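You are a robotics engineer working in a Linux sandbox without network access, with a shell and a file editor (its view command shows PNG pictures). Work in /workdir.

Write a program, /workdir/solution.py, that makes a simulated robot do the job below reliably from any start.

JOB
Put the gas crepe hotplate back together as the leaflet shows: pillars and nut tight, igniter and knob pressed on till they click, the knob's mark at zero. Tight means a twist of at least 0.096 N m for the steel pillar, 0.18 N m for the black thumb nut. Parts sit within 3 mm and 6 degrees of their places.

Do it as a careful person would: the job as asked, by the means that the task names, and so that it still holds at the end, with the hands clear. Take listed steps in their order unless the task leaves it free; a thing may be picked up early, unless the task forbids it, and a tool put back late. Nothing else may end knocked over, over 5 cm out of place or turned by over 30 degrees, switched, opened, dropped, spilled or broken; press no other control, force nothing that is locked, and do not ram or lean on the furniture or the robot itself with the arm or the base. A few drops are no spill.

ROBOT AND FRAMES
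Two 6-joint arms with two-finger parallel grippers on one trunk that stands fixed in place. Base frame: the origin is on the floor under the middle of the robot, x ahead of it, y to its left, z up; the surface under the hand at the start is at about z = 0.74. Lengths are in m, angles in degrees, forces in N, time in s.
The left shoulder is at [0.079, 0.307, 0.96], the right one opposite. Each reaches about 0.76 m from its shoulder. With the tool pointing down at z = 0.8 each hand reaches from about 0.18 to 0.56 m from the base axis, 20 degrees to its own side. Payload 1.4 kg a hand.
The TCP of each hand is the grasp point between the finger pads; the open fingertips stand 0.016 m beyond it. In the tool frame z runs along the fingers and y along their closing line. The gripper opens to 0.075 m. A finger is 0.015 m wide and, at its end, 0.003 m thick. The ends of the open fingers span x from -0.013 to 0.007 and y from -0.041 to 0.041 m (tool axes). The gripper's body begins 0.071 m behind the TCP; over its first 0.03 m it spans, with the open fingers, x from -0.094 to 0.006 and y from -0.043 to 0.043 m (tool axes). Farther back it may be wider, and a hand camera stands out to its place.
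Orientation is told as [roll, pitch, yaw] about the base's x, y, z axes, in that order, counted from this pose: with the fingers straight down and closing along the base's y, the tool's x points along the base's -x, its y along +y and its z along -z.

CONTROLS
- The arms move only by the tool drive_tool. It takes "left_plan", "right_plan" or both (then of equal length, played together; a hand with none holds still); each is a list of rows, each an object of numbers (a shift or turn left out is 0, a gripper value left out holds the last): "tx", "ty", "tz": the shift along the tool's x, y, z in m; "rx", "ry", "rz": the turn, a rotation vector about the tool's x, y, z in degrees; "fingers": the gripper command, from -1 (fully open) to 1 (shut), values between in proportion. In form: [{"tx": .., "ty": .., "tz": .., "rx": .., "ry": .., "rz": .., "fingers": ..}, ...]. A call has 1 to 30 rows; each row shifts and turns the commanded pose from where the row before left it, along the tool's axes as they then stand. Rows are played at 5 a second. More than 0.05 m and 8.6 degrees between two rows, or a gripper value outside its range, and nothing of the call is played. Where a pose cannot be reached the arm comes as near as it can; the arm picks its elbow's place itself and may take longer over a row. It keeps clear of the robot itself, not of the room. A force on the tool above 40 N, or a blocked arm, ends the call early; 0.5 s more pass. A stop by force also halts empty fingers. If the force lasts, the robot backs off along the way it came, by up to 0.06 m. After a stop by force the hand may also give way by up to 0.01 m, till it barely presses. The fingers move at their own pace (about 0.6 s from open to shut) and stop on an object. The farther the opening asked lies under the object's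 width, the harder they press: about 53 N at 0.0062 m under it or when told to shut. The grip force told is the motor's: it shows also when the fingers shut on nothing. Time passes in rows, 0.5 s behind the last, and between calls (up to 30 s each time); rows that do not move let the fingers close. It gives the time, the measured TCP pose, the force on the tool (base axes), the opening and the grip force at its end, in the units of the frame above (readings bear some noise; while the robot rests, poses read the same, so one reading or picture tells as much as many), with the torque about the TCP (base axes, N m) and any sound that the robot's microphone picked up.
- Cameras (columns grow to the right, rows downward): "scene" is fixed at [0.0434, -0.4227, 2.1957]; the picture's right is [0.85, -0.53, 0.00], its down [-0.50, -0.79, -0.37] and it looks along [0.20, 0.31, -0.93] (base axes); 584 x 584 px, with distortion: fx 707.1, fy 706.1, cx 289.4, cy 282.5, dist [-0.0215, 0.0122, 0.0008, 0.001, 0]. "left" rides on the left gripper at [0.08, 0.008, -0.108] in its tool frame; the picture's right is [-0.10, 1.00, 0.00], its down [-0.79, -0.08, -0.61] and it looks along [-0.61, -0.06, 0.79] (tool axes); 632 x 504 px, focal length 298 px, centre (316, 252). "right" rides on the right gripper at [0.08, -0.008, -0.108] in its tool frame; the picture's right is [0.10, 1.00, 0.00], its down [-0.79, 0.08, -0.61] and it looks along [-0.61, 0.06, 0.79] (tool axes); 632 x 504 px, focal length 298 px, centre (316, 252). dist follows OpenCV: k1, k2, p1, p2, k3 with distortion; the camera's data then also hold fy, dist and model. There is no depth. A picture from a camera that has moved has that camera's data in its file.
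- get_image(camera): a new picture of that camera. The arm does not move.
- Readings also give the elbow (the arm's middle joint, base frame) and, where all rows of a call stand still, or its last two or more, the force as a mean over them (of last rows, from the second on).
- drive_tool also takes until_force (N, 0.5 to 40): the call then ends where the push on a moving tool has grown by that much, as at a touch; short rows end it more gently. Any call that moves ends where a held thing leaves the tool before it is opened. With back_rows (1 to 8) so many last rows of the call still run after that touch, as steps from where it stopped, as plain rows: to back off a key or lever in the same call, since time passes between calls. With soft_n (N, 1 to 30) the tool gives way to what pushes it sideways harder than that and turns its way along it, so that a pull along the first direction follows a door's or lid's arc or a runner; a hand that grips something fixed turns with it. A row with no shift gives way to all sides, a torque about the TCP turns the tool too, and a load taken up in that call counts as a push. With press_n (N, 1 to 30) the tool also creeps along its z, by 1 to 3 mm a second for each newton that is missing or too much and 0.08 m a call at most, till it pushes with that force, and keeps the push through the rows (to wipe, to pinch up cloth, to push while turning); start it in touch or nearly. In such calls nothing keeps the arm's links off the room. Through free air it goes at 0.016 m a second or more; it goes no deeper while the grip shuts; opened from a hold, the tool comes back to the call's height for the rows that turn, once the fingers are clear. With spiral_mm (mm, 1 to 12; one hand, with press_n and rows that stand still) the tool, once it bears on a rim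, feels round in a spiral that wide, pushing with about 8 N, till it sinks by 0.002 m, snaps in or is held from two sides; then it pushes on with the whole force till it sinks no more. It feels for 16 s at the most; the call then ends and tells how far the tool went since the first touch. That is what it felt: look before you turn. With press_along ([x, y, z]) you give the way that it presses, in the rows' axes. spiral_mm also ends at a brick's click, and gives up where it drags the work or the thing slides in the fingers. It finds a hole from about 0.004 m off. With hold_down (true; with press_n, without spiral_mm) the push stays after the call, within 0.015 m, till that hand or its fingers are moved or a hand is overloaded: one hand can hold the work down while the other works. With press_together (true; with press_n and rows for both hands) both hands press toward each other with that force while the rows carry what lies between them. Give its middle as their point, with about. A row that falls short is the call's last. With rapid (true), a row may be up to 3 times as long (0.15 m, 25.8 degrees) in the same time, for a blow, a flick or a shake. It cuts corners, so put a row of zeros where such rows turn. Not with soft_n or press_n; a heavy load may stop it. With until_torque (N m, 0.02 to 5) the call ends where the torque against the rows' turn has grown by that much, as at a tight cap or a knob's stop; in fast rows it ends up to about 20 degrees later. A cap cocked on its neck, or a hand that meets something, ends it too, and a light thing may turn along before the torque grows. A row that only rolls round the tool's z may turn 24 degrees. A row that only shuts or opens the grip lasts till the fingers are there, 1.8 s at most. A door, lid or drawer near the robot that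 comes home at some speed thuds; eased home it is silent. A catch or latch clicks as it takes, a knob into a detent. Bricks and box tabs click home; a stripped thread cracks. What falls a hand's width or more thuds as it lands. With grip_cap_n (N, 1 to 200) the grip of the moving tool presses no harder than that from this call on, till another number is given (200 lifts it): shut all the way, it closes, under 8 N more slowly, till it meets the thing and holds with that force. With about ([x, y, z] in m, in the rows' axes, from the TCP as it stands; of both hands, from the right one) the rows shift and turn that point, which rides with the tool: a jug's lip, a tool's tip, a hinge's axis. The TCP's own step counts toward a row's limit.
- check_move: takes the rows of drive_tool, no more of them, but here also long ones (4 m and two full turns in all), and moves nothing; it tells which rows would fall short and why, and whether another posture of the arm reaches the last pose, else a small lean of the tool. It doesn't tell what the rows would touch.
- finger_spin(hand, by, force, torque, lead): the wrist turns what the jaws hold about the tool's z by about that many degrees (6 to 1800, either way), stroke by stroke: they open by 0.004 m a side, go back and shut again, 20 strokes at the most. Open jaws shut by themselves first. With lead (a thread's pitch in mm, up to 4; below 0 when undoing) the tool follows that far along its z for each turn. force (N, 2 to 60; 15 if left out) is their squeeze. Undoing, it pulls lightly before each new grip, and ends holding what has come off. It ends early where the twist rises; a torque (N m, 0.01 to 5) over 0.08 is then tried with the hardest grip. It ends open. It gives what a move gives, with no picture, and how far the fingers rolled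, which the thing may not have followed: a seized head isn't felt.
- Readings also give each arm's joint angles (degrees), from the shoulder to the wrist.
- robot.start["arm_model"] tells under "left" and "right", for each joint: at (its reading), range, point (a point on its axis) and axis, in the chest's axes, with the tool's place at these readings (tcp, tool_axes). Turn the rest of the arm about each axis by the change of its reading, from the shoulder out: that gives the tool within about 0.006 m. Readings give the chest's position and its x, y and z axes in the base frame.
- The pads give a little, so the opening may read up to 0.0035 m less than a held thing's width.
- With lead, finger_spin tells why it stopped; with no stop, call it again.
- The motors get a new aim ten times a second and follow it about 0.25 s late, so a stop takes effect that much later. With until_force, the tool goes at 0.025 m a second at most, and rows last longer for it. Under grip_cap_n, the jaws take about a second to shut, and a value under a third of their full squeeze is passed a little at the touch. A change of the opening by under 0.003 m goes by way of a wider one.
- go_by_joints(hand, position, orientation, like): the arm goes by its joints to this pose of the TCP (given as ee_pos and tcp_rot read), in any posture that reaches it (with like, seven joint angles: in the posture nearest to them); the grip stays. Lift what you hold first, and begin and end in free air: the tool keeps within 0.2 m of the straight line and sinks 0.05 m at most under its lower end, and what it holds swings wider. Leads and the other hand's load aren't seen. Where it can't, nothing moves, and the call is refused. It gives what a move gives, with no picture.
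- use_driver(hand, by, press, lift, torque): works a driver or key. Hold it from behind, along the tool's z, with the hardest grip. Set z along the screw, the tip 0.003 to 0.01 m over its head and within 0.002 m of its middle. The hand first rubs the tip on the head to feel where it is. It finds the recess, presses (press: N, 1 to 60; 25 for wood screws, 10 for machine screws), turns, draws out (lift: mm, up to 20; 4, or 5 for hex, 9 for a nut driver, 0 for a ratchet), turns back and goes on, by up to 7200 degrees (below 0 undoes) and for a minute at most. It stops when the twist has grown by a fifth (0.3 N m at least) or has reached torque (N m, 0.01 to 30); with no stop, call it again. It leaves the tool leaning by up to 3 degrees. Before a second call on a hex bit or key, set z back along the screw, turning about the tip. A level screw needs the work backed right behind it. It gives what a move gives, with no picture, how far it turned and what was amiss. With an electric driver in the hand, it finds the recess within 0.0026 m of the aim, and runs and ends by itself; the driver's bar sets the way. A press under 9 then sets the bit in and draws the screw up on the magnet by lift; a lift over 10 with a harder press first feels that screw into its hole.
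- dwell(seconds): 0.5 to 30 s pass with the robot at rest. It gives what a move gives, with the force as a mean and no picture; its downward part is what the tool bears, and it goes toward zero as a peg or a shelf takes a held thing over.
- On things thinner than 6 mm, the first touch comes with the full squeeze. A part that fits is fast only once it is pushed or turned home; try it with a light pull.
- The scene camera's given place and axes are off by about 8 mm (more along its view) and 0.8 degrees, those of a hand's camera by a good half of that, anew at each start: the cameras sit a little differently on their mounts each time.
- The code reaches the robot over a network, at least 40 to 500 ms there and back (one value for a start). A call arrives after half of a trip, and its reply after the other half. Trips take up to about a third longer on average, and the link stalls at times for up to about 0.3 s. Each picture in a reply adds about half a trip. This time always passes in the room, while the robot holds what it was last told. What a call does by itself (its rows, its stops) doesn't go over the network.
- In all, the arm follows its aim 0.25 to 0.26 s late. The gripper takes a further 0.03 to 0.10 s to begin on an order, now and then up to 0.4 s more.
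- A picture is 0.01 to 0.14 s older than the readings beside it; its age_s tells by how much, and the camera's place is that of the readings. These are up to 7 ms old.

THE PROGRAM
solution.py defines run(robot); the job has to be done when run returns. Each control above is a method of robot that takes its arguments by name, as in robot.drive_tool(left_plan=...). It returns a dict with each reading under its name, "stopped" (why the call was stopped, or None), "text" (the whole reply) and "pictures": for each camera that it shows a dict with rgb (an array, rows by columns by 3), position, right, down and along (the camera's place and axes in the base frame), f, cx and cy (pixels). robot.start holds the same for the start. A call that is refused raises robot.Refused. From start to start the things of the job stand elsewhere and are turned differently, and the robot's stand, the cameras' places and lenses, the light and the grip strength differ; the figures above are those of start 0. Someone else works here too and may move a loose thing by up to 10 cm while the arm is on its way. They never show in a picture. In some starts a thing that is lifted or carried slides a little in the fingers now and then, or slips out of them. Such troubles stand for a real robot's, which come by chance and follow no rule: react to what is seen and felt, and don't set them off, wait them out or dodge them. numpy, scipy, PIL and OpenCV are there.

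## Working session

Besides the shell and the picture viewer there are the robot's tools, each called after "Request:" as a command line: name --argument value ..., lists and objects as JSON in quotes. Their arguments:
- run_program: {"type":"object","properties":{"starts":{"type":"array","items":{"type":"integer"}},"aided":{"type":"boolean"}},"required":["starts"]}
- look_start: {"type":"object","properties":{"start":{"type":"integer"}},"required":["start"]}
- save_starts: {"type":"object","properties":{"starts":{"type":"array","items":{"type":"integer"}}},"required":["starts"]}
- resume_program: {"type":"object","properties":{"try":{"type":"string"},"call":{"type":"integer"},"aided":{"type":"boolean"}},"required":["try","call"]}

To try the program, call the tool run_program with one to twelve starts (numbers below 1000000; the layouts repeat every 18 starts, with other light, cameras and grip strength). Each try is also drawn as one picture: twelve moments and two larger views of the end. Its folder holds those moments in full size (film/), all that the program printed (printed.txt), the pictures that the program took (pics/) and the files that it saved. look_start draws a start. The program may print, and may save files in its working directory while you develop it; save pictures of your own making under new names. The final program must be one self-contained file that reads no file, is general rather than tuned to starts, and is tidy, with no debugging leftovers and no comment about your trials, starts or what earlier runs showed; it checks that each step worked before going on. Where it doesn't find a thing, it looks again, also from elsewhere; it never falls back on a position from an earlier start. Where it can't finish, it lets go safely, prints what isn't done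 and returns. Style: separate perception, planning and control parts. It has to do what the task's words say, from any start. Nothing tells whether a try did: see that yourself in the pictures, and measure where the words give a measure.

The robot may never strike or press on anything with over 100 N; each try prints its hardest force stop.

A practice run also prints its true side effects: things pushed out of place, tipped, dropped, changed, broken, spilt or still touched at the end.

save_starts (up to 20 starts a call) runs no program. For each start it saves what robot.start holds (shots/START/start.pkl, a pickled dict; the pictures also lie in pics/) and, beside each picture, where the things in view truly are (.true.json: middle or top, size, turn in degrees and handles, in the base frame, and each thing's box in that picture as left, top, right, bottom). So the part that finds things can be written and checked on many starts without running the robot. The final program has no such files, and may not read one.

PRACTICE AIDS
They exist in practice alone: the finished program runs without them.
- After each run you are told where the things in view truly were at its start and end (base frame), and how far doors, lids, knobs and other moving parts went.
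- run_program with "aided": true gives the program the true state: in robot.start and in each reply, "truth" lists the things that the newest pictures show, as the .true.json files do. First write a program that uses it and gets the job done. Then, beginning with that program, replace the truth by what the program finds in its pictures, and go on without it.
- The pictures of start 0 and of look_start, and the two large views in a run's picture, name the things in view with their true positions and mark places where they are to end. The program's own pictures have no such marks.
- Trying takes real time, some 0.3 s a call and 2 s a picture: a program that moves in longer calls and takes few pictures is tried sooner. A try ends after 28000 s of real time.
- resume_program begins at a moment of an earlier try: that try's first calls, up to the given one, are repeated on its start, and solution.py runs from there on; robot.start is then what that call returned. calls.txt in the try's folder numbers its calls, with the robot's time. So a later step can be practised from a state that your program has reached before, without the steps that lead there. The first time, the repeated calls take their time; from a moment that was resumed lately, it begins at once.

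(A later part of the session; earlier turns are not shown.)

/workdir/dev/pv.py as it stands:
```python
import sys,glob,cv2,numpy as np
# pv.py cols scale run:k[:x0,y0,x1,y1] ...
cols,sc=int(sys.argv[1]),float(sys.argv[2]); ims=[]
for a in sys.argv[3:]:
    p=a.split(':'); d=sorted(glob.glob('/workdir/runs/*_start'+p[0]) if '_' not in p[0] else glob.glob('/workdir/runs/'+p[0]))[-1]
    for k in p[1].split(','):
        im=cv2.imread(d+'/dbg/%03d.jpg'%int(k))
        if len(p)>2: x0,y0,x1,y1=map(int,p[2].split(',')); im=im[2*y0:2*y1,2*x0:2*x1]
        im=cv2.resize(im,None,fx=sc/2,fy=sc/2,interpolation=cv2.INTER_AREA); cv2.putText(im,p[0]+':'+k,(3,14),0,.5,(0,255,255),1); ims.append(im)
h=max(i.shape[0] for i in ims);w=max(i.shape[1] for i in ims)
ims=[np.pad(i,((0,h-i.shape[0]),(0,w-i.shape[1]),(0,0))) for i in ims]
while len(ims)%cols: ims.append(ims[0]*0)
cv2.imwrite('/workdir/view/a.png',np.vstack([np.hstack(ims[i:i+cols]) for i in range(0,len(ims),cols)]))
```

View /workdir/view/a.png

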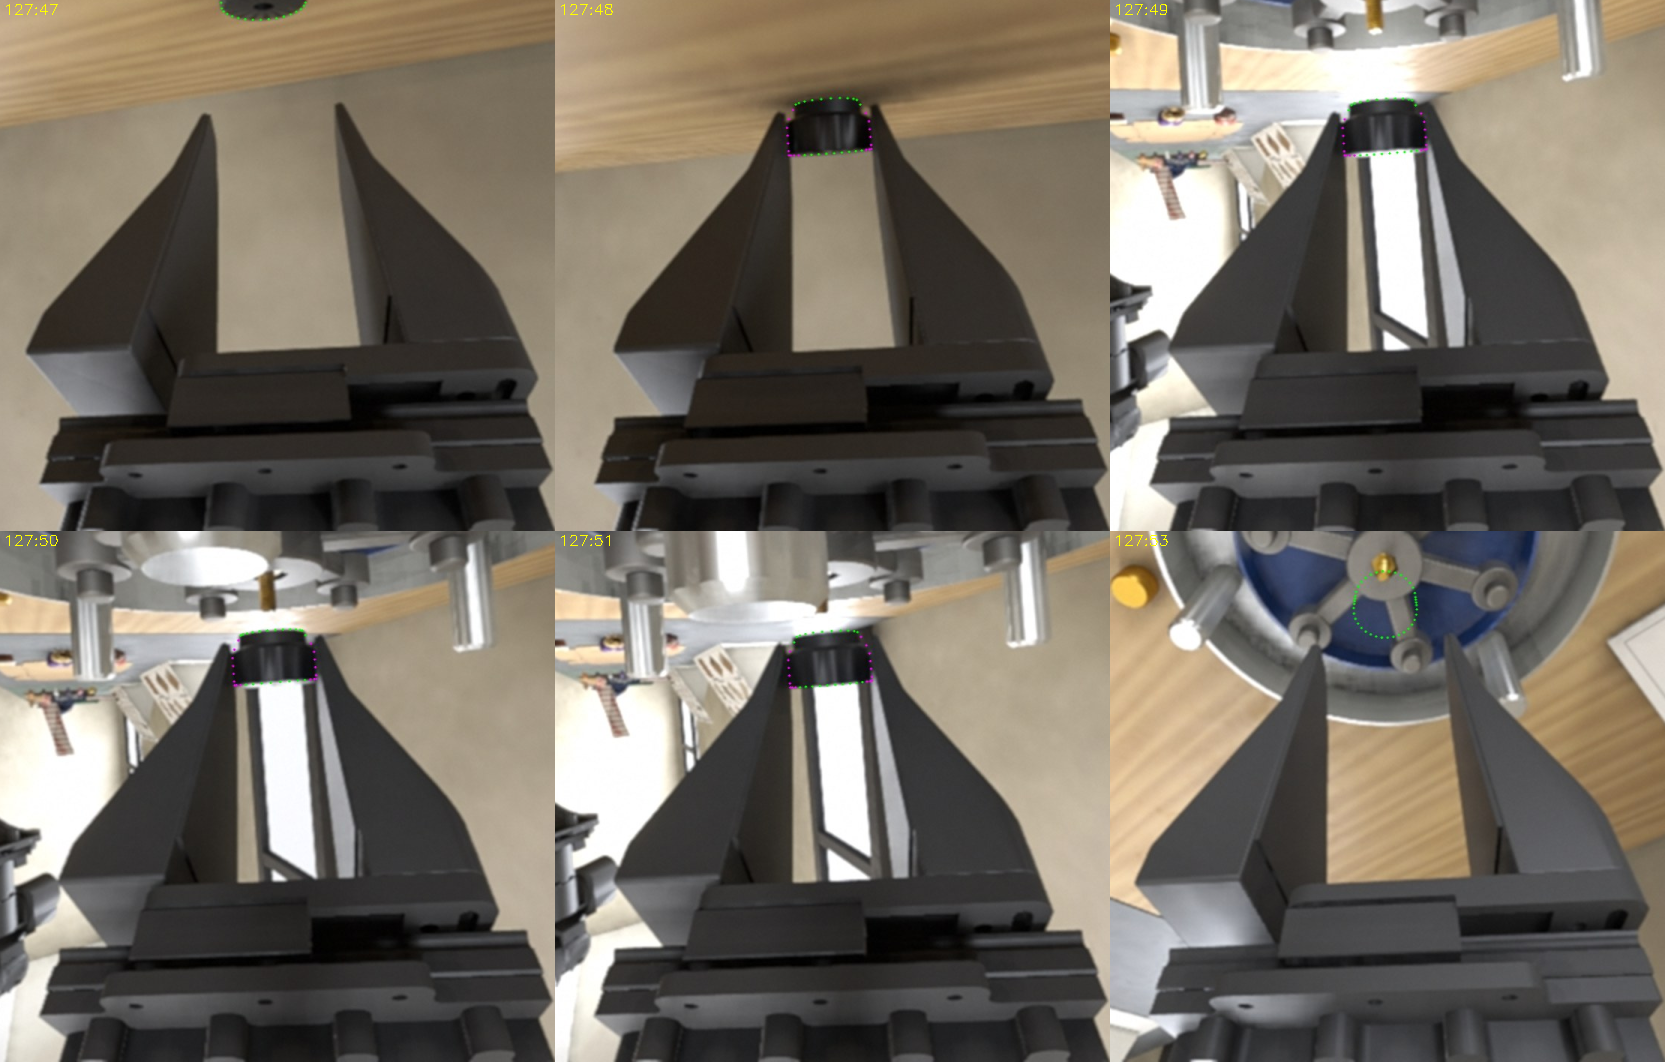

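```bash
cd /workdir; cat src/l_plan.py
```

```text
# ======================================================================================
# Planning: holds, and the legs by which a part gets to its seat
# ======================================================================================

YAWS = np.arange(0, 360, 10)
STAGING_COST, DRAG_COST, TROUBLE_COST = 2.5, 10.0, 3.0
STROKE_REACH, BODY_SHIFT = 0.705, 0.041
SHIELD_FLARE = 8.0

# For each kind: the width between the pads, the height of the fingertips over its foot, and the grip force.
GRIPS = {PILLAR: (0.018, 0.040, 35), IGNITER: (0.016, 0.031, 25), SLEEVE: (0.025, 0.005, 20), NUT: (0.027, 0.0065, 25),
         CAP: (0.0255, 0.004, 20), KNOB: (0.035, 0.006, 30), BURNER: (0.0355, 0.0118, 45), SHIELD: (0.005, 0.006, 55),
         PLATE: (0.005, None, 200), POST: (0.012, 0.022, 200)}


# For each kind, over its seat: the top of its peg, and a height that it gets under only by going on.
FITS = {PILLAR: (0.010, 0.0065), IGNITER: (0.012, 0.006), SHIELD: (0.054, 0.004), SLEEVE: (0.0505, 0.004), BURNER: (0.0305, 0.004),
        NUT: (0.012, 0.008), CAP: (0.009, 0.004), PLATE: (0.007, 0.007), KNOB: (0.012, 0.006)}


class Hold:
    """A way to hold a part: the tool's pose in the part's frame, before a turn about the part's axis.

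    A hold that drags has the shut fingers lying on the part's top."""

    def __init__(self, kind, tool, cost=0.0, drags=False):
        self.kind, self.tool, self.cost, self.drags = kind, tool, cost, drags
        self.width, _, self.force = GRIPS[kind]
        self.opening = 0.0 if drags else self.width + (0.014 if kind in (SHIELD, PLATE) else 0.012)

    def at(self, pose, yaw):
        return pose @ Pose(R=rot_z(yaw)) @ self.tool

    def way_out(self, pose, yaw):
        """The direction in which the open fingers come off the part."""
        return pose.R @ rot_z(yaw) @ HANDLES[0].R[:, 2] if self.kind is PLATE else UP


def pinch(point, lean, pad):
    """The leaning tool that has a point (x, z) of its pads at this point."""
    R = tool_axes(0, lean)
    return Pose(point - R @ [pad[0], 0.0, pad[1]], R)


def holds_of(kind):
    height = GRIPS[kind][1]
    if kind in (PILLAR, IGNITER):
        return [Hold(kind, pinch(UP * (height + 0.012 * (60 < lean < 80)), lean, (-0.003, 0.016 if abs(lean) < 80 else 0.012)))
                for lean in (-100, -90, -55, -50, -45, -40, -20, -10, 0, 10, 20, 30, 37, 44, 50, 55, 60, 65, 70, 90, 100)]
    if kind is POST:
        return [Hold(kind, pinch(UP * height, lean, (-0.003, 0.008))) for lean in (30, 37, 44, 50, 55)]
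    if kind is PLATE:
        return [Hold(kind, HANDLES[0] @ Pose(R=rot_z(turn)) @ pinch(np.array([HANDLE_LEG, 0, -0.031]), lean, (-0.002, 0.0165)),
                     abs(lean - 20) / 30) for turn in (0, 180) for lean in (5, 15, 25, 35, 45)]
    corners = [(lean, (-0.003 + 0.007 * np.clip(lean / 30, -1, 1), 0.017)) for lean in (-38, -30, -20, -10, 0, 10, 20, 30, 37, 44, 50, 54)]
    if kind is SHIELD:
        walls = [Pose([0.0, side * 0.077, height], rot_x(-side * SHIELD_FLARE)) for side in (-1, 1)]
        return [Hold(kind, wall @ pinch(np.zeros(3), lean, pad)) for lean, pad in corners for wall in walls]
    return [Hold(kind, pinch(UP * height, lean, pad)) for lean, pad in corners]


def drags_of(kind):
    """The flat of the fingers on the far half of a part's top: this reaches farther than any pinch."""
    top = np.array([0.006, 0.0, HUB_TOP if kind is BURNER else kind.height])
    axes = [tool_axes(0, lean) @ rot_z(roll) for lean in (42, 48, 53, 57, 60, 63, 65) for roll in (-90, 90)]
    return [Hold(kind, Pose(top - R @ [-0.003, 0.0, 0.016] + UP * 0.0035, R), drags=True) for R in axes]


HOLDS = {kind: holds_of(kind) for kind in GRIPS}
DRAGS = {kind: drags_of(kind) for kind in (SLEEVE, BURNER, NUT, CAP, KNOB)}


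def tool_costs(linkage, tools, balls, space, rises=(0.0, 0.02, 0.045), lift=0.015):
    """How awkward it is to bring the tool down to each pose, the last lift of the way straight; infinite where it cannot be done.

    An elbow that is nearly straight is dear, because the motors then sense forces that are not there."""
    leans = np.array([angle_between(tool.R[:, 2], -UP) for tool in tools])
    margins = np.array([joint_margin(linkage.joints(tool)) if lean < 72 else 0 for tool, lean in zip(tools, leans)])
    costs, good = np.full(len(tools), math.inf), np.nonzero(margins > 1.5)[0]
    if len(good):
        tools = [tools[k] for k in good]
        lifted = np.array([linkage.joints(tool.raised(lift)) for tool in tools])
        margins = np.minimum(margins[good], [joint_margin(q) for q in lifted])
        bends = np.minimum(lifted[:, 2], [linkage.joints(tool)[2] for tool in tools])
        gap, floor = (np.reshape(gaps, (len(good), -1)).min(1) for gaps in space.gaps(balls, [t.raised(z) for t in tools for z in rises]))
        low = np.array([space.table + 0.008 - (tool.apply(HAND_BALLS[:, :3])[:, 2] - HAND_BALLS[:, 3]).min() for tool in tools])
        own = own_gaps(linkage.hand, balls, tools)
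        terms = [leans[good] / 35, (14 - margins) / 9, (LEAST_BEND + 3 - bends) / 3, (0.008 - gap) / 0.004, low / 0.004, (0.012 - own) / 0.008]
        total = np.sum(np.maximum(terms, 0) ** 2, 0) + [TROUBLE_COST * space.troubles(linkage.hand, tool) for tool in tools]
        costs[good] = np.where((gap > 0.001) & (floor > 0.0012) & (margins > 0.8) & (own > -0.004), total, math.inf)
    return costs


def levelled(pose):
    """The pose of a lying round part, rolled so that its y axis is level."""
    y = unit(np.cross(UP, pose.R[:, 2]))
    return Pose(pose.p, np.c_[np.cross(y, pose.R[:, 2]), y, pose.R[:, 2]]) if pose.tilt > 45 else pose


def hold_costs(linkage, holds, pose, space, lift=0.015):
    """The cost of each hold, at each yaw, on a part with this pose."""
    kind, costs = holds[0].kind, np.full((len(holds), len(YAWS)), math.inf)
    step = 180 if pose.tilt > 45 or kind is PLATE else 60 if kind is BURNER and not holds[0].drags else 10
    if length((pose.p - arm_base(linkage.hand))[:2]) < 0.77 + kind.radius:
        for row, hold in enumerate(holds):
            tools = [hold.at(pose, yaw) for yaw in YAWS[::step // 10]]
            costs[row, ::step // 10] = hold.cost + tool_costs(linkage, tools, gripper_balls(hold.opening), space, lift=lift)
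    return costs


class Leg:
    """One carry of a part by one hand, to its seat or to a stop on the table."""

    def __init__(self, hand, thing, hold, yaw, goal, cost):
        self.hand, self.thing, self.hold, self.yaw, self.goal, self.cost, self.final = hand, thing, hold, yaw, goal, cost, False


def best_leg(hand, thing, goal, first, second):
    """The leg by the cheapest hold that suits the tables of costs at both of its ends."""
    period = thing.kind.repeat // 10 or 1
    first, second = (costs.reshape(len(costs), -1, period) for costs in (first, second))
    total = first.min(1) + second.min(1)
    row, offset = np.unravel_index(np.argmin(total), total.shape)
    pick, place = (YAWS[np.argmin(costs[row, :, offset]) * period + offset] for costs in (first, second))
    return Leg(hand, thing, HOLDS[thing.kind][row], pick, goal @ Pose(R=rot_z(place - pick)), total[row, offset])


def free_spots(radius, space, border, hands, count):
    """Places on the table, well apart, where a part can be left between two legs."""
    points = np.array([(x, y, space.table) for x in np.arange(0.26, 0.72, 0.02) for y in np.arange(-0.7, 0.7, 0.02)])
    room = np.min([thing.distance(points + UP * 0.004) for thing in space.things], 0) - radius
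    room = np.minimum(room, [depth_within(border, point) - radius for point in points])
    reach = np.max([np.linalg.norm((points - arm_base(hand))[:, :2], axis=1) for hand in hands], 0)
    worth = np.where((room > 0.012) & (reach < 0.68), np.minimum(room, 0.06) - 0.25 * np.abs(reach - 0.45), -math.inf)
    spots = []
    while len(spots) < count and np.isfinite(worth.max()):
        spots.append(points[np.argmax(worth)])
        worth[np.linalg.norm(points - spots[-1], axis=1) < 0.05] = -math.inf
    return spots


def laid(kind, spot, turn):
    """The pose of a long part that lies on its side over a spot."""
    return Pose(spot, rot_z(turn)) @ Pose([-kind.height / 2, 0.0, kind.radius], rot_y(90))


def plan_put_down(linkage, kind, in_tool, opening, space, border):
    """A free place on the table for a held part, standing if that can be done; None if there is none."""
    standing = [Pose(spot, rot_z(yaw)) for spot in free_spots(kind.radius, space, border, [linkage.hand], 8) for yaw in YAWS]
    lying = [laid(kind, spot, yaw) @ Pose(R=rot_z(roll)) for spot in free_spots(kind.height / 2, space, border, [linkage.hand], 4)
             for yaw in YAWS[::3] for roll in YAWS if kind in (PILLAR, IGNITER)]
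    for poses in filter(None, (standing, lying)):
        costs = tool_costs(linkage, [pose @ in_tool.inv() for pose in poses], gripper_balls(opening), space)
        if np.isfinite(costs.min()):
            return poses[int(np.argmin(costs))]
    return None


class Route:
    """The ways in which one part can get from where it is to a seat."""

    def __init__(self, linkages, thing, seat, space, border):
        thing.pose = levelled(thing.pose)
        self.linkages, self.thing, self.seat, self.space, self.border = linkages, thing, seat, space.without(thing), border
        self.picks = {hand: self.costs(hand, thing.pose) for hand in HANDS}
        self.places = {hand: self.costs(hand, seat, FITS[thing.kind][0] + 0.005) for hand in HANDS}

    def costs(self, hand, pose, lift=0.015):
        return hold_costs(self.linkages[hand], HOLDS[self.thing.kind], pose, self.space, lift)

    def direct(self):
        for hand in HANDS:
            leg = best_leg(hand, self.thing, self.seat, self.picks[hand], self.places[hand])
            leg.final = True
            yield leg

    def staged(self, first, second):
        """Legs that stand the part on the table, from where the second hand takes it on."""
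        thing = self.thing
        for spot in free_spots(thing.kind.radius, self.space, self.border, (first, second), 8):
            stops = {hand: self.costs(hand, Pose(spot)) for hand in {first, second}}
            for steps in range(thing.kind.repeat // 10 or 1):
                there, onward = (np.roll(stops[hand], -steps, 1) for hand in (first, second))
                leg = best_leg(first, thing, Pose(spot, rot_z(10 * steps)), self.picks[first], there)
                leg.cost += STAGING_COST + best_leg(second, thing, self.seat, onward, self.places[second]).cost
                yield leg

    def relaid(self, hand):
        """Legs that lay a lying part down elsewhere, from where it can be stood up."""
        thing, kind = self.thing, self.thing.kind
        spots = free_spots(kind.height / 2, self.space, self.border, [hand], 8)
        standing = np.min([self.costs(hand, Pose(spot)) for spot in spots] or [self.places[hand]], 0)
        for spot, turn in itertools.product(spots, range(0, 360, 30)):
            pose = laid(kind, spot, turn)
            there = self.costs(hand, pose)
            leg = best_leg(hand, thing, pose, self.picks[hand], there)
            leg.cost += 2 * STAGING_COST + best_leg(hand, thing, pose, there, standing).cost
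            yield leg

    def dragged(self, hand):
        """Legs that draw a far part nearer."""
        thing, linkage, holds = self.thing, self.linkages[hand], DRAGS[self.thing.kind]
        inward = (arm_base(hand) - thing.pose.p)[:2]
        first = hold_costs(linkage, holds, thing.pose, self.space) if length(inward) > 0.68 else np.full(1, math.inf)
        for turn, way in itertools.product((0, -25, 25), (0.055, 0.03)) if np.isfinite(first.min()) else ():
            goal = thing.pose.shifted(bearing(heading(inward) + turn) * way)
            lane = np.linspace(thing.pose.p, goal.p, 6)[1:] + UP * 0.005
            if all(other.distance(lane).min() > thing.kind.radius + 0.004 for other in self.space.things):
                total = np.maximum(first, hold_costs(linkage, holds, goal, self.space))
                row, column = np.unravel_index(np.argmin(total), total.shape)
                yield Leg(hand, thing, holds[row], YAWS[column], goal, DRAG_COST + total[row, column] / 4 + abs(turn) / 20 - 20 * way)

    def first_leg(self):
        """The first leg of the cheapest way, or None."""
        thing, legs = self.thing, list(self.direct())

        def dearer_than(cost):
            return min(leg.cost for leg in legs) > cost

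        for first, second in itertools.product(HANDS, HANDS):
            if dearer_than(self.picks[first].min() + self.places[second].min() + STAGING_COST + 1):
                legs += self.staged(first, second)
        if np.isfinite(min(costs.min() for costs in self.places.values())):
            for hand in HANDS:
                if thing.pose.tilt > 45 and dearer_than(self.picks[hand].min() + 2 * STAGING_COST + 6):
                    legs += self.relaid(hand)
            if thing.pose.tilt < 45 and thing.kind in DRAGS and min(costs.min() for costs in self.picks.values()) > 6:
                legs += self.dragged(nearest_hand(thing.pose.p))
        best = min(legs, key=lambda leg: leg.cost)
        return best if np.isfinite(best.cost) else None


def plan_stroke(linkage, kind, pose, space):
    """The hold with the widest free swing about a part's axis: its worth, itself, and the yaws at which its strokes begin and end."""
    options = []
    for hold in HOLDS[kind]:
        balls = gripper_balls(hold.opening)
        costs = tool_costs(linkage, [hold.at(pose, yaw) for yaw in range(0, 360, 5)], balls, space, (0.0,), 0.005)
        free = costs < min(costs.min() + 1.6, 1e9)
        for start in np.nonzero(free & ~np.roll(free, 1))[0]:
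            run = int(np.argmin(np.roll(free, -start))) - 1
            middle, half = 5 * start + 2.5 * run, min(2.5 * run, 100)
            if run > 2:
                options.append((math.log(half) - 0.25 * costs.min(), hold, middle + half, middle - half))
    return max(options, key=lambda option: option[0], default=None)


def reach_to(point):
    return min(length((point - arm_base(hand))[:2]) for hand in HANDS)


def plan_body_shift(linkages, body, space):
    """The leg that slides the body, by its post, so that its farthest stud can be worked on; None if there is no need or way."""
    stud = max(((body @ seat).p for seat in SEATS[PILLAR]), key=reach_to)
    if reach_to(stud) < STROKE_REACH:
        return None
    rim = body.apply(np.concatenate([solid.corners for solid in BODY.solids[1:5]]) * [1, 1, 0] + UP * 0.01)
    others = [thing for thing in space.things if thing.kind is not BODY]
    shifts = [bearing(a) * BODY_SHIFT * share for a in range(130, 231, 5) for share in (1.0, 0.85, 0.7)]
    post = Thing(POST, body.raised(PAN_FLOOR))
    post.seat = Pose(UP * PAN_FLOOR)
    for shift in sorted(shifts, key=lambda shift: reach_to(stud + shift)):
        if all(other.distance(rim + shift * share).min() > 0.005 for other in others for share in (0.5, 0.75, 1.0)):
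            hand = nearest_hand(stud + shift)
            costs = hold_costs(linkages[hand], HOLDS[POST], post.pose, space) + np.abs(wrap(YAWS + body.yaw - heading(-shift))) / 20
            row, column = np.unravel_index(np.argmin(costs), costs.shape)
            if np.isfinite(costs[row, column]):
                return Leg(hand, post, HOLDS[POST][row], YAWS[column], post.pose.shifted(shift), costs[row, column])
    return None


class Hunt:
    """Where a hidden peg may be, after the places at which a part did not go on."""

    OFFSETS = np.array([(x, y, 0.0) for x in np.arange(-6, 6.1, 0.4) for y in np.arange(-6, 6.1, 0.4)]) / 1000

    def __init__(self):
        self.belief = (1 + (np.linalg.norm(self.OFFSETS, axis=1) / 0.0025) ** 2) ** -2.5

    def nearness(self, offset):
        return np.exp(-(np.linalg.norm(self.OFFSETS - offset, axis=1) / 0.0011) ** 3)

    def next_after(self, miss):
        self.belief *= 1 - 0.85 * self.nearness(miss)
        return max(self.OFFSETS, key=lambda offset: self.belief @ self.nearness(offset))
```

```bash
cd /workdir; awk '$1>=75 && $1<=190' runs/021_start129/trace.txt | cut -c1-150 | head -50
```

```text
75 164s ends [80.49, 24.03] [1.0, 0.0] [317.5 271.4 748.1] [-1.  -0.1  0. ] 
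75 164s examine tru [-0.1  1.1 -0.4] T90 Y-86 z-3 87.44929144673267 #1
75 164s examine tru [-0.1  1.1 -0.4] T90 Y-86 z-3 87.44929144673267 #2
75 164s examine tru [-0.1  1.1 -0.4] T90 Y-86 z-3 87.44929144673267 #3
75 164s examine tru [-0.1  1.1 -0.4] T90 Y-86 z-3 87.44929144673267 #4
75 164s survey 18 table 740.5 [549.1  26.4 740.5] -0.2 lea 0.49 pla 0.56 shi 0.59 bur 0.65 boa 0.48 sle 0.62 nut 0.71 kno 0.45 pil 0.60 ign 0.54 pil 0
75 164s == steel pillar left True  cost 3.2 lean 44/44 [418.4 392.3 740.5]  
77 170s watch 0.66/61 [-0.5 -1.5  0.1  0.   0.  -0. ] tru [-1.7  1.3  0.1] T0 Y-92 z0 #5
79 173s watch 0.71/55 [-0.9 -1.2 -0.   0.  -0.  -0. ] tru [-2.6  0.2  0.1] T0 Y-92 z0 #6
80 177s down [ 0.6  0.6  0.7  0.1 -0.1 -0.1] q [-18.2  17.1 145.9 -24.5  78.2 -15. ] 
81 178s grip 16.8 33.0 
82 178s in hand 0.34|0.48/34 [10.4 -0.9  0.5  1.2 -1.9 -3. ]  #7
83 180s lifted [-4.7 -1.  -5.3 -0.4  1.1  0.1] [-0.7, -0.4, -5.3] 
86 187s in hand 0.33|0.33/45 [ 0.  -1.2  0.1 -0.9 -0.  -0.2]  #8
86 187s sight True drift [-1.1 -0.6 -0.9  0.  -0.1  0. ] part [-5.9  2.4 26.8  0.7  1.4  0.1] tru [10.4 -4.4 18.8] T5 Y-107 z47 
88 191s in hand 0.34|0.34/45 [ 0.  -1.2  0.1 -0.9 -0.  -0.3]  #9
88 191s sight True drift [-1.  -0.2 -0.6 -0.1 -0.1  0. ] part [-0.8 -0.  19.6 -0.1 -0.2 -0.2] tru [ 9.6 -4.4 18.6] T3 Y-107 z40 
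91 199s over [ 4.2 -2.  19.1 -0.5 -0.9  0.2] q [26.5 60.8 50.3 26.8 95.9  6.6] 
92 201s lower 9.1 [ 5.1 -2.7 18.9 -0.6 -1.4  0. ]  
93 204s dab [-1.5  1.3] [ 5.2 -2.9 19.4 -0.7 -1.7 -0.2]  
94 207s dab [-2.2  2.2] [ 4.6 -2.1 19.8 -0.9 -1.7 -0.1]  
95 210s dab [-2.6  2.6] [ 5.6 -0.1 19.  -0.8 -1.9 -0.2]  
96 213s dab [-2.8  2.7] [ 4.5  0.3 19.  -0.7 -1.8  0. ]  
97 216s dab [-2.9  2.5] [ 5.4 -0.6 18.  -0.8 -1.9  0.1]  
98 219s dab [-3.   2.8] [ 3.   0.7 17.7 -0.6 -1.6 -0.1]  
99 222s dab [-3.   2.4] [ 2.5  2.  17.4 -0.7 -1.3  0.1]  
100 224s dab [-3.   1.4] [ 3.4  0.8 16.5 -0.6 -1.5 -0.1]  
101 226s lower 6.5 [ 8.6 -1.7 15.7 -0.7 -2.   0. ]  
102 229s dab [-3.   1.6] [ 4.1  0.8 13.2 -0.6 -1.7  0.1]  
103 231s lower 3.2 [10.2 -2.  12.2 -0.9 -2.4  0.2]  
104 234s dab [-3.   1.8] [ 3.8  0.9  9.5 -0.6 -1.5  0. ]  
105 236s lower -0.5 [ 9.4 -2.7  7.9 -0.9 -2.3  0. ]  
109 243s in hand 0.23|0.33/45 [-0.1 -0.8 -0.  -0.5  0.1 -0.2]  #10
109 243s sight True drift [-0.8 -0.3 -0.7 -0.1 -0.   0. ] part [-1.8  0.8 11.9  0.2  0.6 -0. ] tru [ 28.1 -10.6  10.9] T46 Y-97 z44 
110 246s over [-0.3  0.5 12.6  0.1  0.3 -0. ] q [26.4 61.1 50.3 27.7 95.7  6.5] 
111 248s lower 2.6 [-0.4  0.5  6.7 -0.2 -0.1 -0.1]  
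112 250s lower -4.5 [ 3.4 -1.8  6.1 -0.6 -0.9 -0.1]  
115 255s strokes left 375.0 295.0 50.0 
117 259s sight True [-0.4 -1.1 -0.7 -0.1 -0.  -0. ] 
119 262s sight True [-0.9 -1.4 -0.6 -0.1 -0.1  0. ] 
121 268s down [ 0.4 -0.6 -0.4  0.   0.2 -0.1] q [ 32.9  71.2  35.8  35.2 124.8  34.2] 
122 270s !! a steel pillar is not where it was 
131 284s body 3 3 [549.1  26.  740.3] -0.31088248026122756 
132 284s check True 0.20/67 [ 1.   0.1  1.7 -0.3  0.1 -0. ] tru [35.5 17.7 26.7] T90 Y59 z38 #11
134 288s check True 0.26/69 [ 0.4 -0.   1.7 -0.1 -0.  -0. ] tru [34.9 17.5 26.7] T90 Y59 z38 #12
136 290s check True 0.21/69 [ 0.2 -0.8  0.   0.  -0.   0. ] tru [34.6 16.6 25. ] T90 Y59 z38 #13
136 290s strokes right 60.0 0.0 50.0 
139 302s sight True [-0.7 -1.7 -1.1  0.1  0.3  0. ] 
141 305s sight True [ 0.4 -2.9  0.  -0.   0.2  0.1] 
143 312s down [ 0.  -0.3  0.5  0.1  0.1  0.2] q [ 24.5  70.9  37.6  26.6  64.7 -28.3] 
```

```bash
cd /workdir; python3 dev/pv.py 3 1.4 129:6,7,8,10,11,12:130,60,500,420; cat src/f_find.py | sed -n 1,110p
```

```text
# ======================================================================================
# Perception: finding things on the table
# ======================================================================================

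CELL = 0.002
STANDING, LYING = (6, 6, 1, 0.2, 0.2, 4), (8, 8, 3, 8, 8, 10)
LEAST_MERIT = 0.27

# Each paint by its brightness, green to red and blue to red, as logarithms that are counted from the table's wood.
# Of each, the values at which the paint begins, is full, is still full, and ends.
ANY, GREYISH = (-9, -8, 8, 9), [(-0.12, 0.0, 8, 9), (0.1, 0.25, 0.75, 0.95)]
PAINTS = {"wood": [ANY, (-0.2, -0.1, 0.1, 0.2), (-0.3, -0.15, 0.15, 0.3)],
          "beech": [(-0.3, 0.0, 8, 9), (-0.2, -0.1, -0.05, -0.01), (-0.3, -0.15, 0.15, 0.3)],
          "grey": [ANY, *GREYISH], "white": [(-0.55, -0.25, 8, 9), *GREYISH],
          "black": [(-9, -8, -0.5, -0.15), *GREYISH], "glossy black": [(-9, -8, -0.45, 0.4), *GREYISH],
          "brass": [ANY, (-0.35, -0.2, 8, 9), (-9, -8, -0.45, -0.2)], "copper": [ANY, (-9, -8, -0.35, -0.2), ANY],
          "blue": [ANY, ANY, (0.65, 0.9, 8, 9)]}
TINT_STEPS = (np.arange(256) - 128) / 100


def tints(view):
    """Logarithms of brightness, of green to red and of blue to red."""
    logs = np.log(cv2.GaussianBlur(np.float32(view.rgb), (0, 0), 0.8) + 6)
    return np.stack([logs.mean(-1), logs[..., 1] - logs[..., 0], logs[..., 2] - logs[..., 0]], -1)


def wood_tint(views):
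    """The usual tint of the table in one camera's pictures."""
    samples = np.concatenate([tints(view)[view.clear > 0][::40] for view in views])
    return np.median(samples[(samples[:, 2] < -0.25) & (samples[:, 2] > -1.0) & (samples[:, 1] > -0.35)], 0)


def paint_share(view, paint):
    """A map, 0 to 255, of a paint in a dyed view."""
    table = np.uint8([np.interp(TINT_STEPS, corners, (0, 255, 255, 0)) for corners in PAINTS[paint]])
    light, green, blue = cv2.split(cv2.LUT(view.tints, np.ascontiguousarray(table.T[None])))
    return cv2.multiply(cv2.multiply(light, green, scale=1 / 255), blue, scale=1 / 255)


def dye(view, wood):
    """Gives the view its tints, counted from the wood and from the table's brightness in this very view."""
    def steps(values):
        return np.uint8(np.clip(values * 100 + 128.5, 0, 255))

    offsets = tints(view) - wood.astype(np.float32)
    view.tints = steps(offsets)
    table = (paint_share(view, "wood") > 230) & (view.clear > 0)
    if table.sum() > 20000:
        view.tints[..., 0] = steps(offsets[..., 0] - np.clip(np.median(offsets[table, 0]), -0.3, 0.3))


def unhidden(outline, pose, eye, others):
    """The part of an outline, in the frame of this pose, that the other things leave in sight."""
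    for other in others:
        there = other.pose.inv() @ pose
        outline = outline.where(~hidden_by(other.kind.solids, there.apply(outline.points), there.apply(eye)))
    return outline


def fit_thing(thing, views, spread, reaches=(5, 3, 2), others=(), pivot=None):
    """Lays a thing's outline on the edges in the views. The spread is that of its shift (mm) and turn (degrees)
    about its middle, or about a pivot and along the pivot's axes.

    Returns the thing in its new pose, the share of its outline that lies on edges, and how many samples were in sight."""
    pivot = pivot or Pose(thing.middle)
    from_pivot = pivot.inv() @ thing.pose

    def moved(x):
        return pivot @ Pose().nudged(x) @ from_pivot

    def outline(eye):
        return unhidden(thing.kind.outline(eye), thing.pose, eye, others)

    sights = [(view, outline, lambda x, camera=view.camera.inv(): camera @ moved(x)) for view in views]
    x, _, agree, count = fit_edges(sights, np.zeros(6), 0, spread, reaches)
    return Thing(thing.kind, moved(x)), agree / max(count, 1), count


def seek_thing(thing, view, spread, others=(), pivot=None):
    """As fit_thing in one view, for a thing that may be far off: it also starts from the best of many guesses."""
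    pivot = pivot or Pose(thing.middle)
    nudges = np.random.default_rng(0).normal(size=(400, 6)) * spread * 1.5
    guesses = [pivot @ Pose().nudged(x) @ pivot.inv() @ thing.pose for x in nudges]
    outline = thing.kind.outline(thing.pose.inv().apply(view.camera.p))
    scores = placement_scores(view, outline, [view.camera.inv() @ pose for pose in guesses], 3)
    fits = [fit_thing(Thing(thing.kind, pose), [view], spread, (9, 5, 3, 2), others, pivot)
            for pose in [thing.pose] + [guesses[k] for k in np.argsort(-scores)[:4]]]
    return max(fits, key=lambda fit: fit[1] + 0.1 * (fit is fits[0]))


def best_views(views, thing, count):
    """The views that show the thing from nearest and highest."""
    points = thing.pose.apply(thing.kind.outline(np.array([0.1, 0.0, 0.3])).points)

    def worth(view):
        offset = view.camera.p - thing.pose.p
        return view.shows(view.project(points)).mean() * offset[2] / length(offset) ** 2

    ranked = sorted(((worth(view), k) for k, view in enumerate(views)), reverse=True)[:count]
    return [views[k] for value, k in ranked if value > max(0.3 * ranked[0][0], 0.5)]


def turn_thing(thing, views):
    """The plate or the knob, turned so that its handles or its mark lie on theirs in the views."""
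    outline, step, full = (handles_outline, 2, 14) if thing.kind is PLATE else (mark_outline, 6, 100)

    def score(pose):
        return sum(placement_scores(view, outline(pose.inv().apply(view.camera.p)), [view.camera.inv() @ pose], 2, full=full)[0]
                   for view in views)
```

View /workdir/view/a.png

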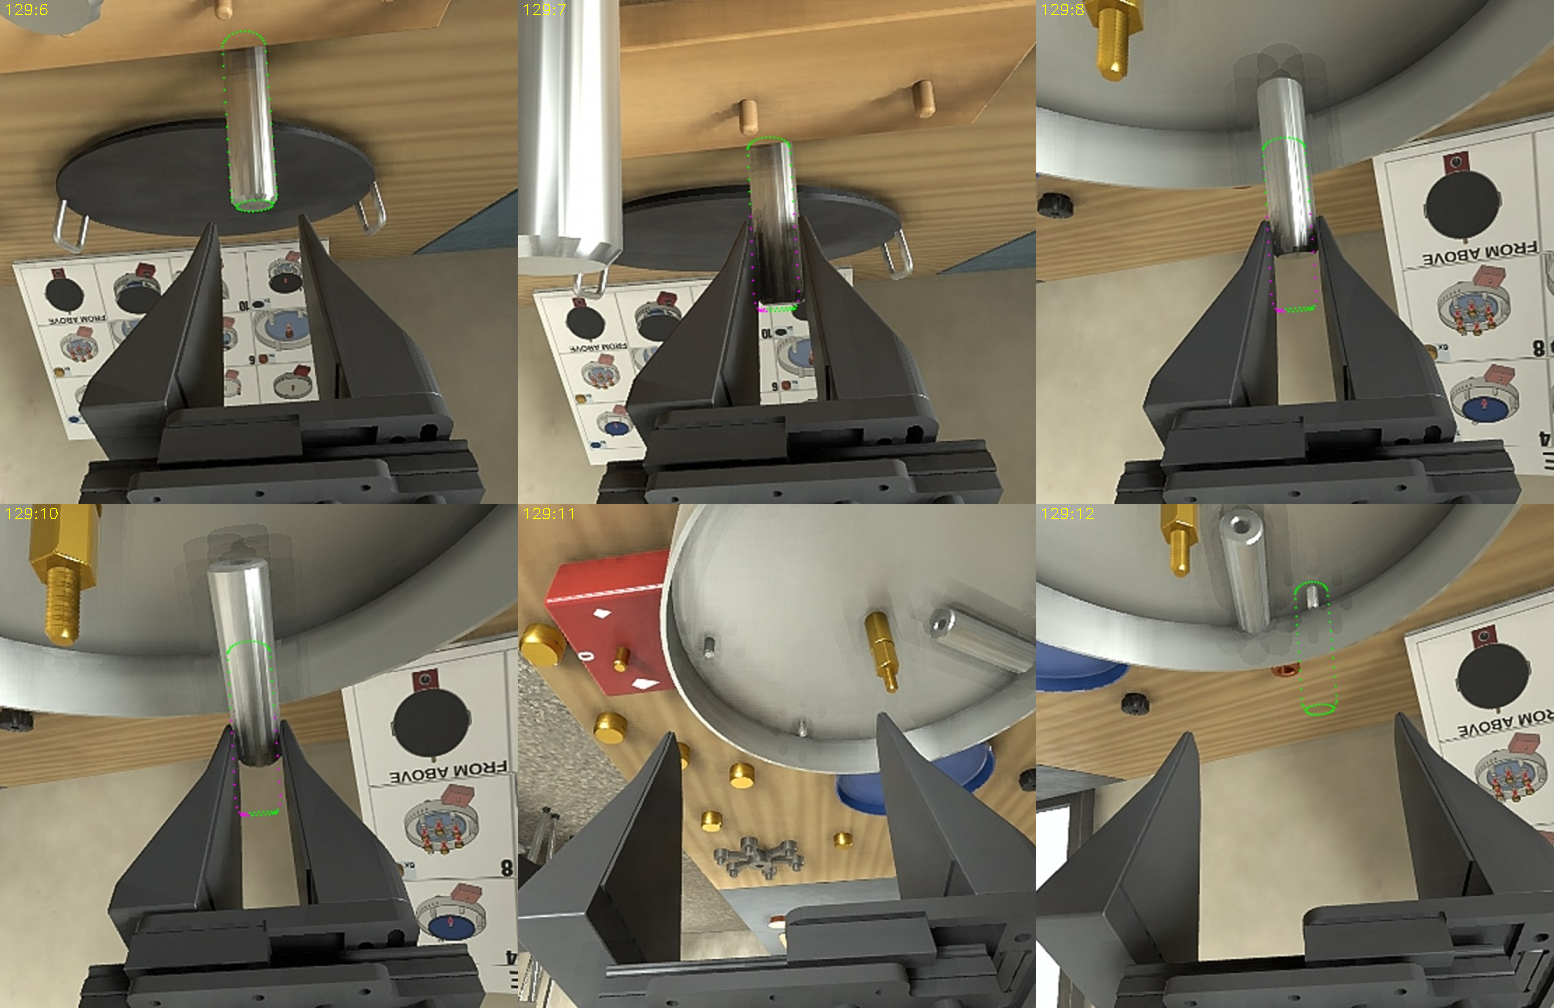

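```bash
cd /workdir; f(){ awk -v a=$2 -v b=$3 '$1>=a && $1<=b' runs/021_start$1/trace.txt | grep -vE "^[0-9]* [0-9]*s (stroke |turn stop|examine)" | cut -c1-${4:-140}; }; f 129 305 346; echo; f 128 290 345
```

```text
305 761s watch 0.93/60 [ 0.4 -0.4 -0.5  0.2  0.4  0.1] tru [-2.6  0.7 -0.6] T90 Y-120 z-4 #38
306 765s down [-0.2 -1.  -0.4 -0.1  0.  -0.1] q [-47.7  46.4  99.7  29.5  67.6 101.9] 
307 766s grip 14.4 22.6 
308 766s in hand 0.85|0.87/44 [-0.9 -0.1 -0.3  0.  -0.3  0.5]  #39
309 768s lifted [-2.6 -1.1 -3.7 -0.4  0.4  0.2] [-0.5, -1.2, -1.1] 
312 778s in hand 1.00|1.00/44 [ 0.1  0.5  0.1  0.5 -0.1  0. ]  #40
312 778s sight True drift [-0.9 -2.  -0.6 -0.  -0.1 -0.3] part [-2.1 -0.3 36.   0.8  0.  -0.3] tru [-0.6 -0.2  0.5] T1 Y135 z75 
314 782s in hand 0.50|0.71/38 [-3.2  0.5  9.8  0.2  5.6 -0.5] SLID #41
314 782s sight True drift [-1.  -1.9 -1.  -0.  -0.1 -0.3] part [-3.2  0.6 27.9 -0.3  6.  -0.3] tru [-0.6  0.3 10.3] T1 Y135 z58 
317 790s over [ 2.8 -3.1 20.7 -0.9 -0.8  0.3] q [ 50.2  33.  127.5 -41.1 137.4  21.8] 
318 792s lower 10.7 [ 1.9 -1.9 15.9 -0.5 -0.4  0. ]  
319 794s lower 0.7 [ 2.6 -2.5  9.5 -0.8 -0.8  0.2]  
320 797s dab [-1.3  1.2] [ 0.  -1.5  8.6 -0.6 -0.5 -0.1]  
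321 800s dab [-1.3  2.4] [ 0.1  1.7  8.6 -0.2 -0.6  0.2]  
322 802s dab [-1.4  1.4] [-0.7  2.8  8.5  0.2 -0.6  0.4]  
323 805s dab [-1. -0.] [ 0.   1.6  8.5  0.2 -0.5  0.4]  
324 808s dab [-1.  -0.8] [ 0.4  0.1  8.5  0.  -0.8  0.4]  
325 811s dab [-2.4 -0.9] [ 0.3  1.1  8.6  0.  -0.8  0.5]  
326 814s dab [-3.2 -1.4] [-1.9  0.5  8.5  0.3 -0.6  0.5]  
327 817s dab [-2.4 -2.1] [-1.2 -0.3  8.6  0.3 -0.6  0.5]  
328 820s dab [ 0.2 -2.1] [ 1.4  0.1  8.6  0.2 -0.6  0.4]  
329 822s dab [-0.1 -3.2] [ 1.6 -0.7  8.8  0.3 -0.6  0.6]  
333 829s in hand 0.15|0.42/46 [  5.5  -0.5 -10.    0.   -8.5  -2.1] SLID #42
333 829s sight False drift [-1.  -1.9 -1.  -0.  -0.1 -0.3] part [ 3.7  0.4  7.   0.4 -7.8 -2.1] tru [-5.9 -1.2 -1.8] T18 Y133 z46 
335 835s over [ 0.4 -0.7 16.5 -0.1 -0.  -0.1] q [ 48.5  28.5 120.2 -17.4 133.6  29.2] 
336 837s lower 6.5 [-0.8 -1.   8.5  0.1  0.2 -0.1]  
337 839s lower -3.5 [ 2.  -0.2  0.8 -0.2 -0.3  0.4]  
338 840s lower -5.0 [ 2.8 -1.2  0.1 -0.4 -0.5  0.3]  
339 842s press 2 [ 2.2 -1.  -0.7 -0.4 -0.2  0.3]  
340 843s press 4 [ 1.2 -2.3 -0.8 -0.6 -0.3  0.2]  
341 845s press 6 [ 1.3 -1.7 -1.7 -0.5 -0.1 -0. ]  
342 846s press 9 [-0.6 -3.4 -2.4 -0.5  0.2 -0.3]  
343 848s press 12 [-0.8 -1.1 -4.  -0.3  0.5 -0.3]  
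344 850s press 15 [-2.5 -1.6 -5.  -0.4  0.8 -0.3]  
345 851s press 19 [-5.8 -1.  -7.9  0.1  1.5 -0.8]  
345 851s !! a white igniter does not click home 
346 853s !! the left arm stopped: stopped in row 5 (left hand): the held thing left the tool; the commanded pose is now the measured one 

291 770s check True 0.58/49 [-1.1  0.5  0.3  0.   0.1  0. ] tru [-0.5  0.8  0.3] T0 Y-179 z40 #22
291 770s == white igniter left True  cost 3.2 lean 30/30 [500.6 234.8 751.7]  
294 779s watch 0.79/62 [-1.3 -0.4  0.1  0.   0.  -0. ] tru [8.8 5.1 0.3] T0 Y85 z12 #23
296 782s watch 0.78/62 [-0.2 -0.4  0.1 -0.   0.   0. ] tru [8.7 4.7 0.4] T0 Y85 z12 #24
297 786s down [-0.8  0.1 -0.4  0.2  0.1  0. ] q [  7.9  31.2 112.2  10.   93.4   9.2] 
298 788s grip 14.4 25.8 
299 788s in hand 0.89|0.94/38 [-1.2  0.3  0.2  0.9  0.5 -0. ]  #25
300 790s lifted [-1.2  0.5 -3.8 -0.   0.2 -0. ] [2.5, -0.6, -0.5] 
302 795s in hand 0.75|0.75/38 [-0.2 -0.2  0.1 -0.3  0.3  0. ]  #26
302 795s sight True drift [-0.3 -0.1  0.   0.1  0.  -0. ] part [-1.1 -0.5 38.5 -0.2  0.6 -0.2] tru [-0.6  1.4  1. ] T0 Y76 z78 
305 801s in hand 0.46|0.67/32 [  9.1  -0.4   3.7  -2.8 -16.1  -3.2] SLID #27
305 801s sight True drift [-0.6 -0.8 -0.3  0.   0.  -0. ] part [  7.2  -0.7  18.7  -4.6 -15.8  -2.7] tru [1.4 3.6 3. ] T0 Y76 z54 
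308 810s over [-14.   10.3  30.8  -2.9  -5.    0.2] q [31.8 72.3 18.6 74.6 97.7 28.9] 
309 812s lower 20.8 [-19.4  13.1  29.6  -2.6  -3.8  -0.1]  
310 815s dab [ 1.5 -1.5] [-61.3  37.5   0.8   2.8   5.4  -0.3]  
311 817s lower -5.0 [-61.3  38.8   1.1   2.4   4.7  -0.5]  
312 818s press 2 [-62.   37.7  -1.    2.9   5.   -0.9]  
313 820s press 4 [-62.1  38.1  -1.1   2.8   5.   -0.8]  
314 822s press 6 [-61.6  39.3  -1.1   2.8   4.8  -0.7]  
315 824s press 9 [-63.5  38.   -1.9   3.    4.7  -0.9]  
316 825s press 12 [-64.7  40.1  -3.9   3.1   5.1  -0.8]  
317 827s press 15 [-65.9  39.5  -4.1   3.3   5.   -0.9]  
318 828s !! the left arm stopped: stopped in row 3 (left hand): the arm was blocked; the commanded pose is now the measured one 
321 836s in hand 0.78|0.83/34 [-1.7 -0.3  0.   0.   2.  -0.1]  #28
324 842s in hand 0.25|0.57/40 [-8.  -2.9 -4.6 -1.4  7.8  1.2] SLID #29
327 850s over [-29.  -14.3 -17.3  -2.7   5.3  -0.2] q [-25.1  40.4  99.1  27.4  84.  -20.8] 
328 853s lower -6.0 [-28.2 -13.6 -17.7  -2.7   5.4   0.3]  
337 870s body 3 3 [646.2 -25.3 740. ] -8.334261510513842 
337 870s == white igniter left True  cost 3.8 lean 30/30 [480.  480.  739.9]  
339 875s watch 0.24/34 [-1.3  2.8 -0.  -0.   0.  -0. ] tru [-17.2   1.6  21.4] T90 Y87 z-2 #30
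339 875s !! a white igniter is not where it was 
```

```bash
cd /workdir; python3 dev/pv.py 4 1.3 129:39,40,41,42:160,80,460,400 128:25,26,27,29:160,80,460,400
```

```text
(no output)
```

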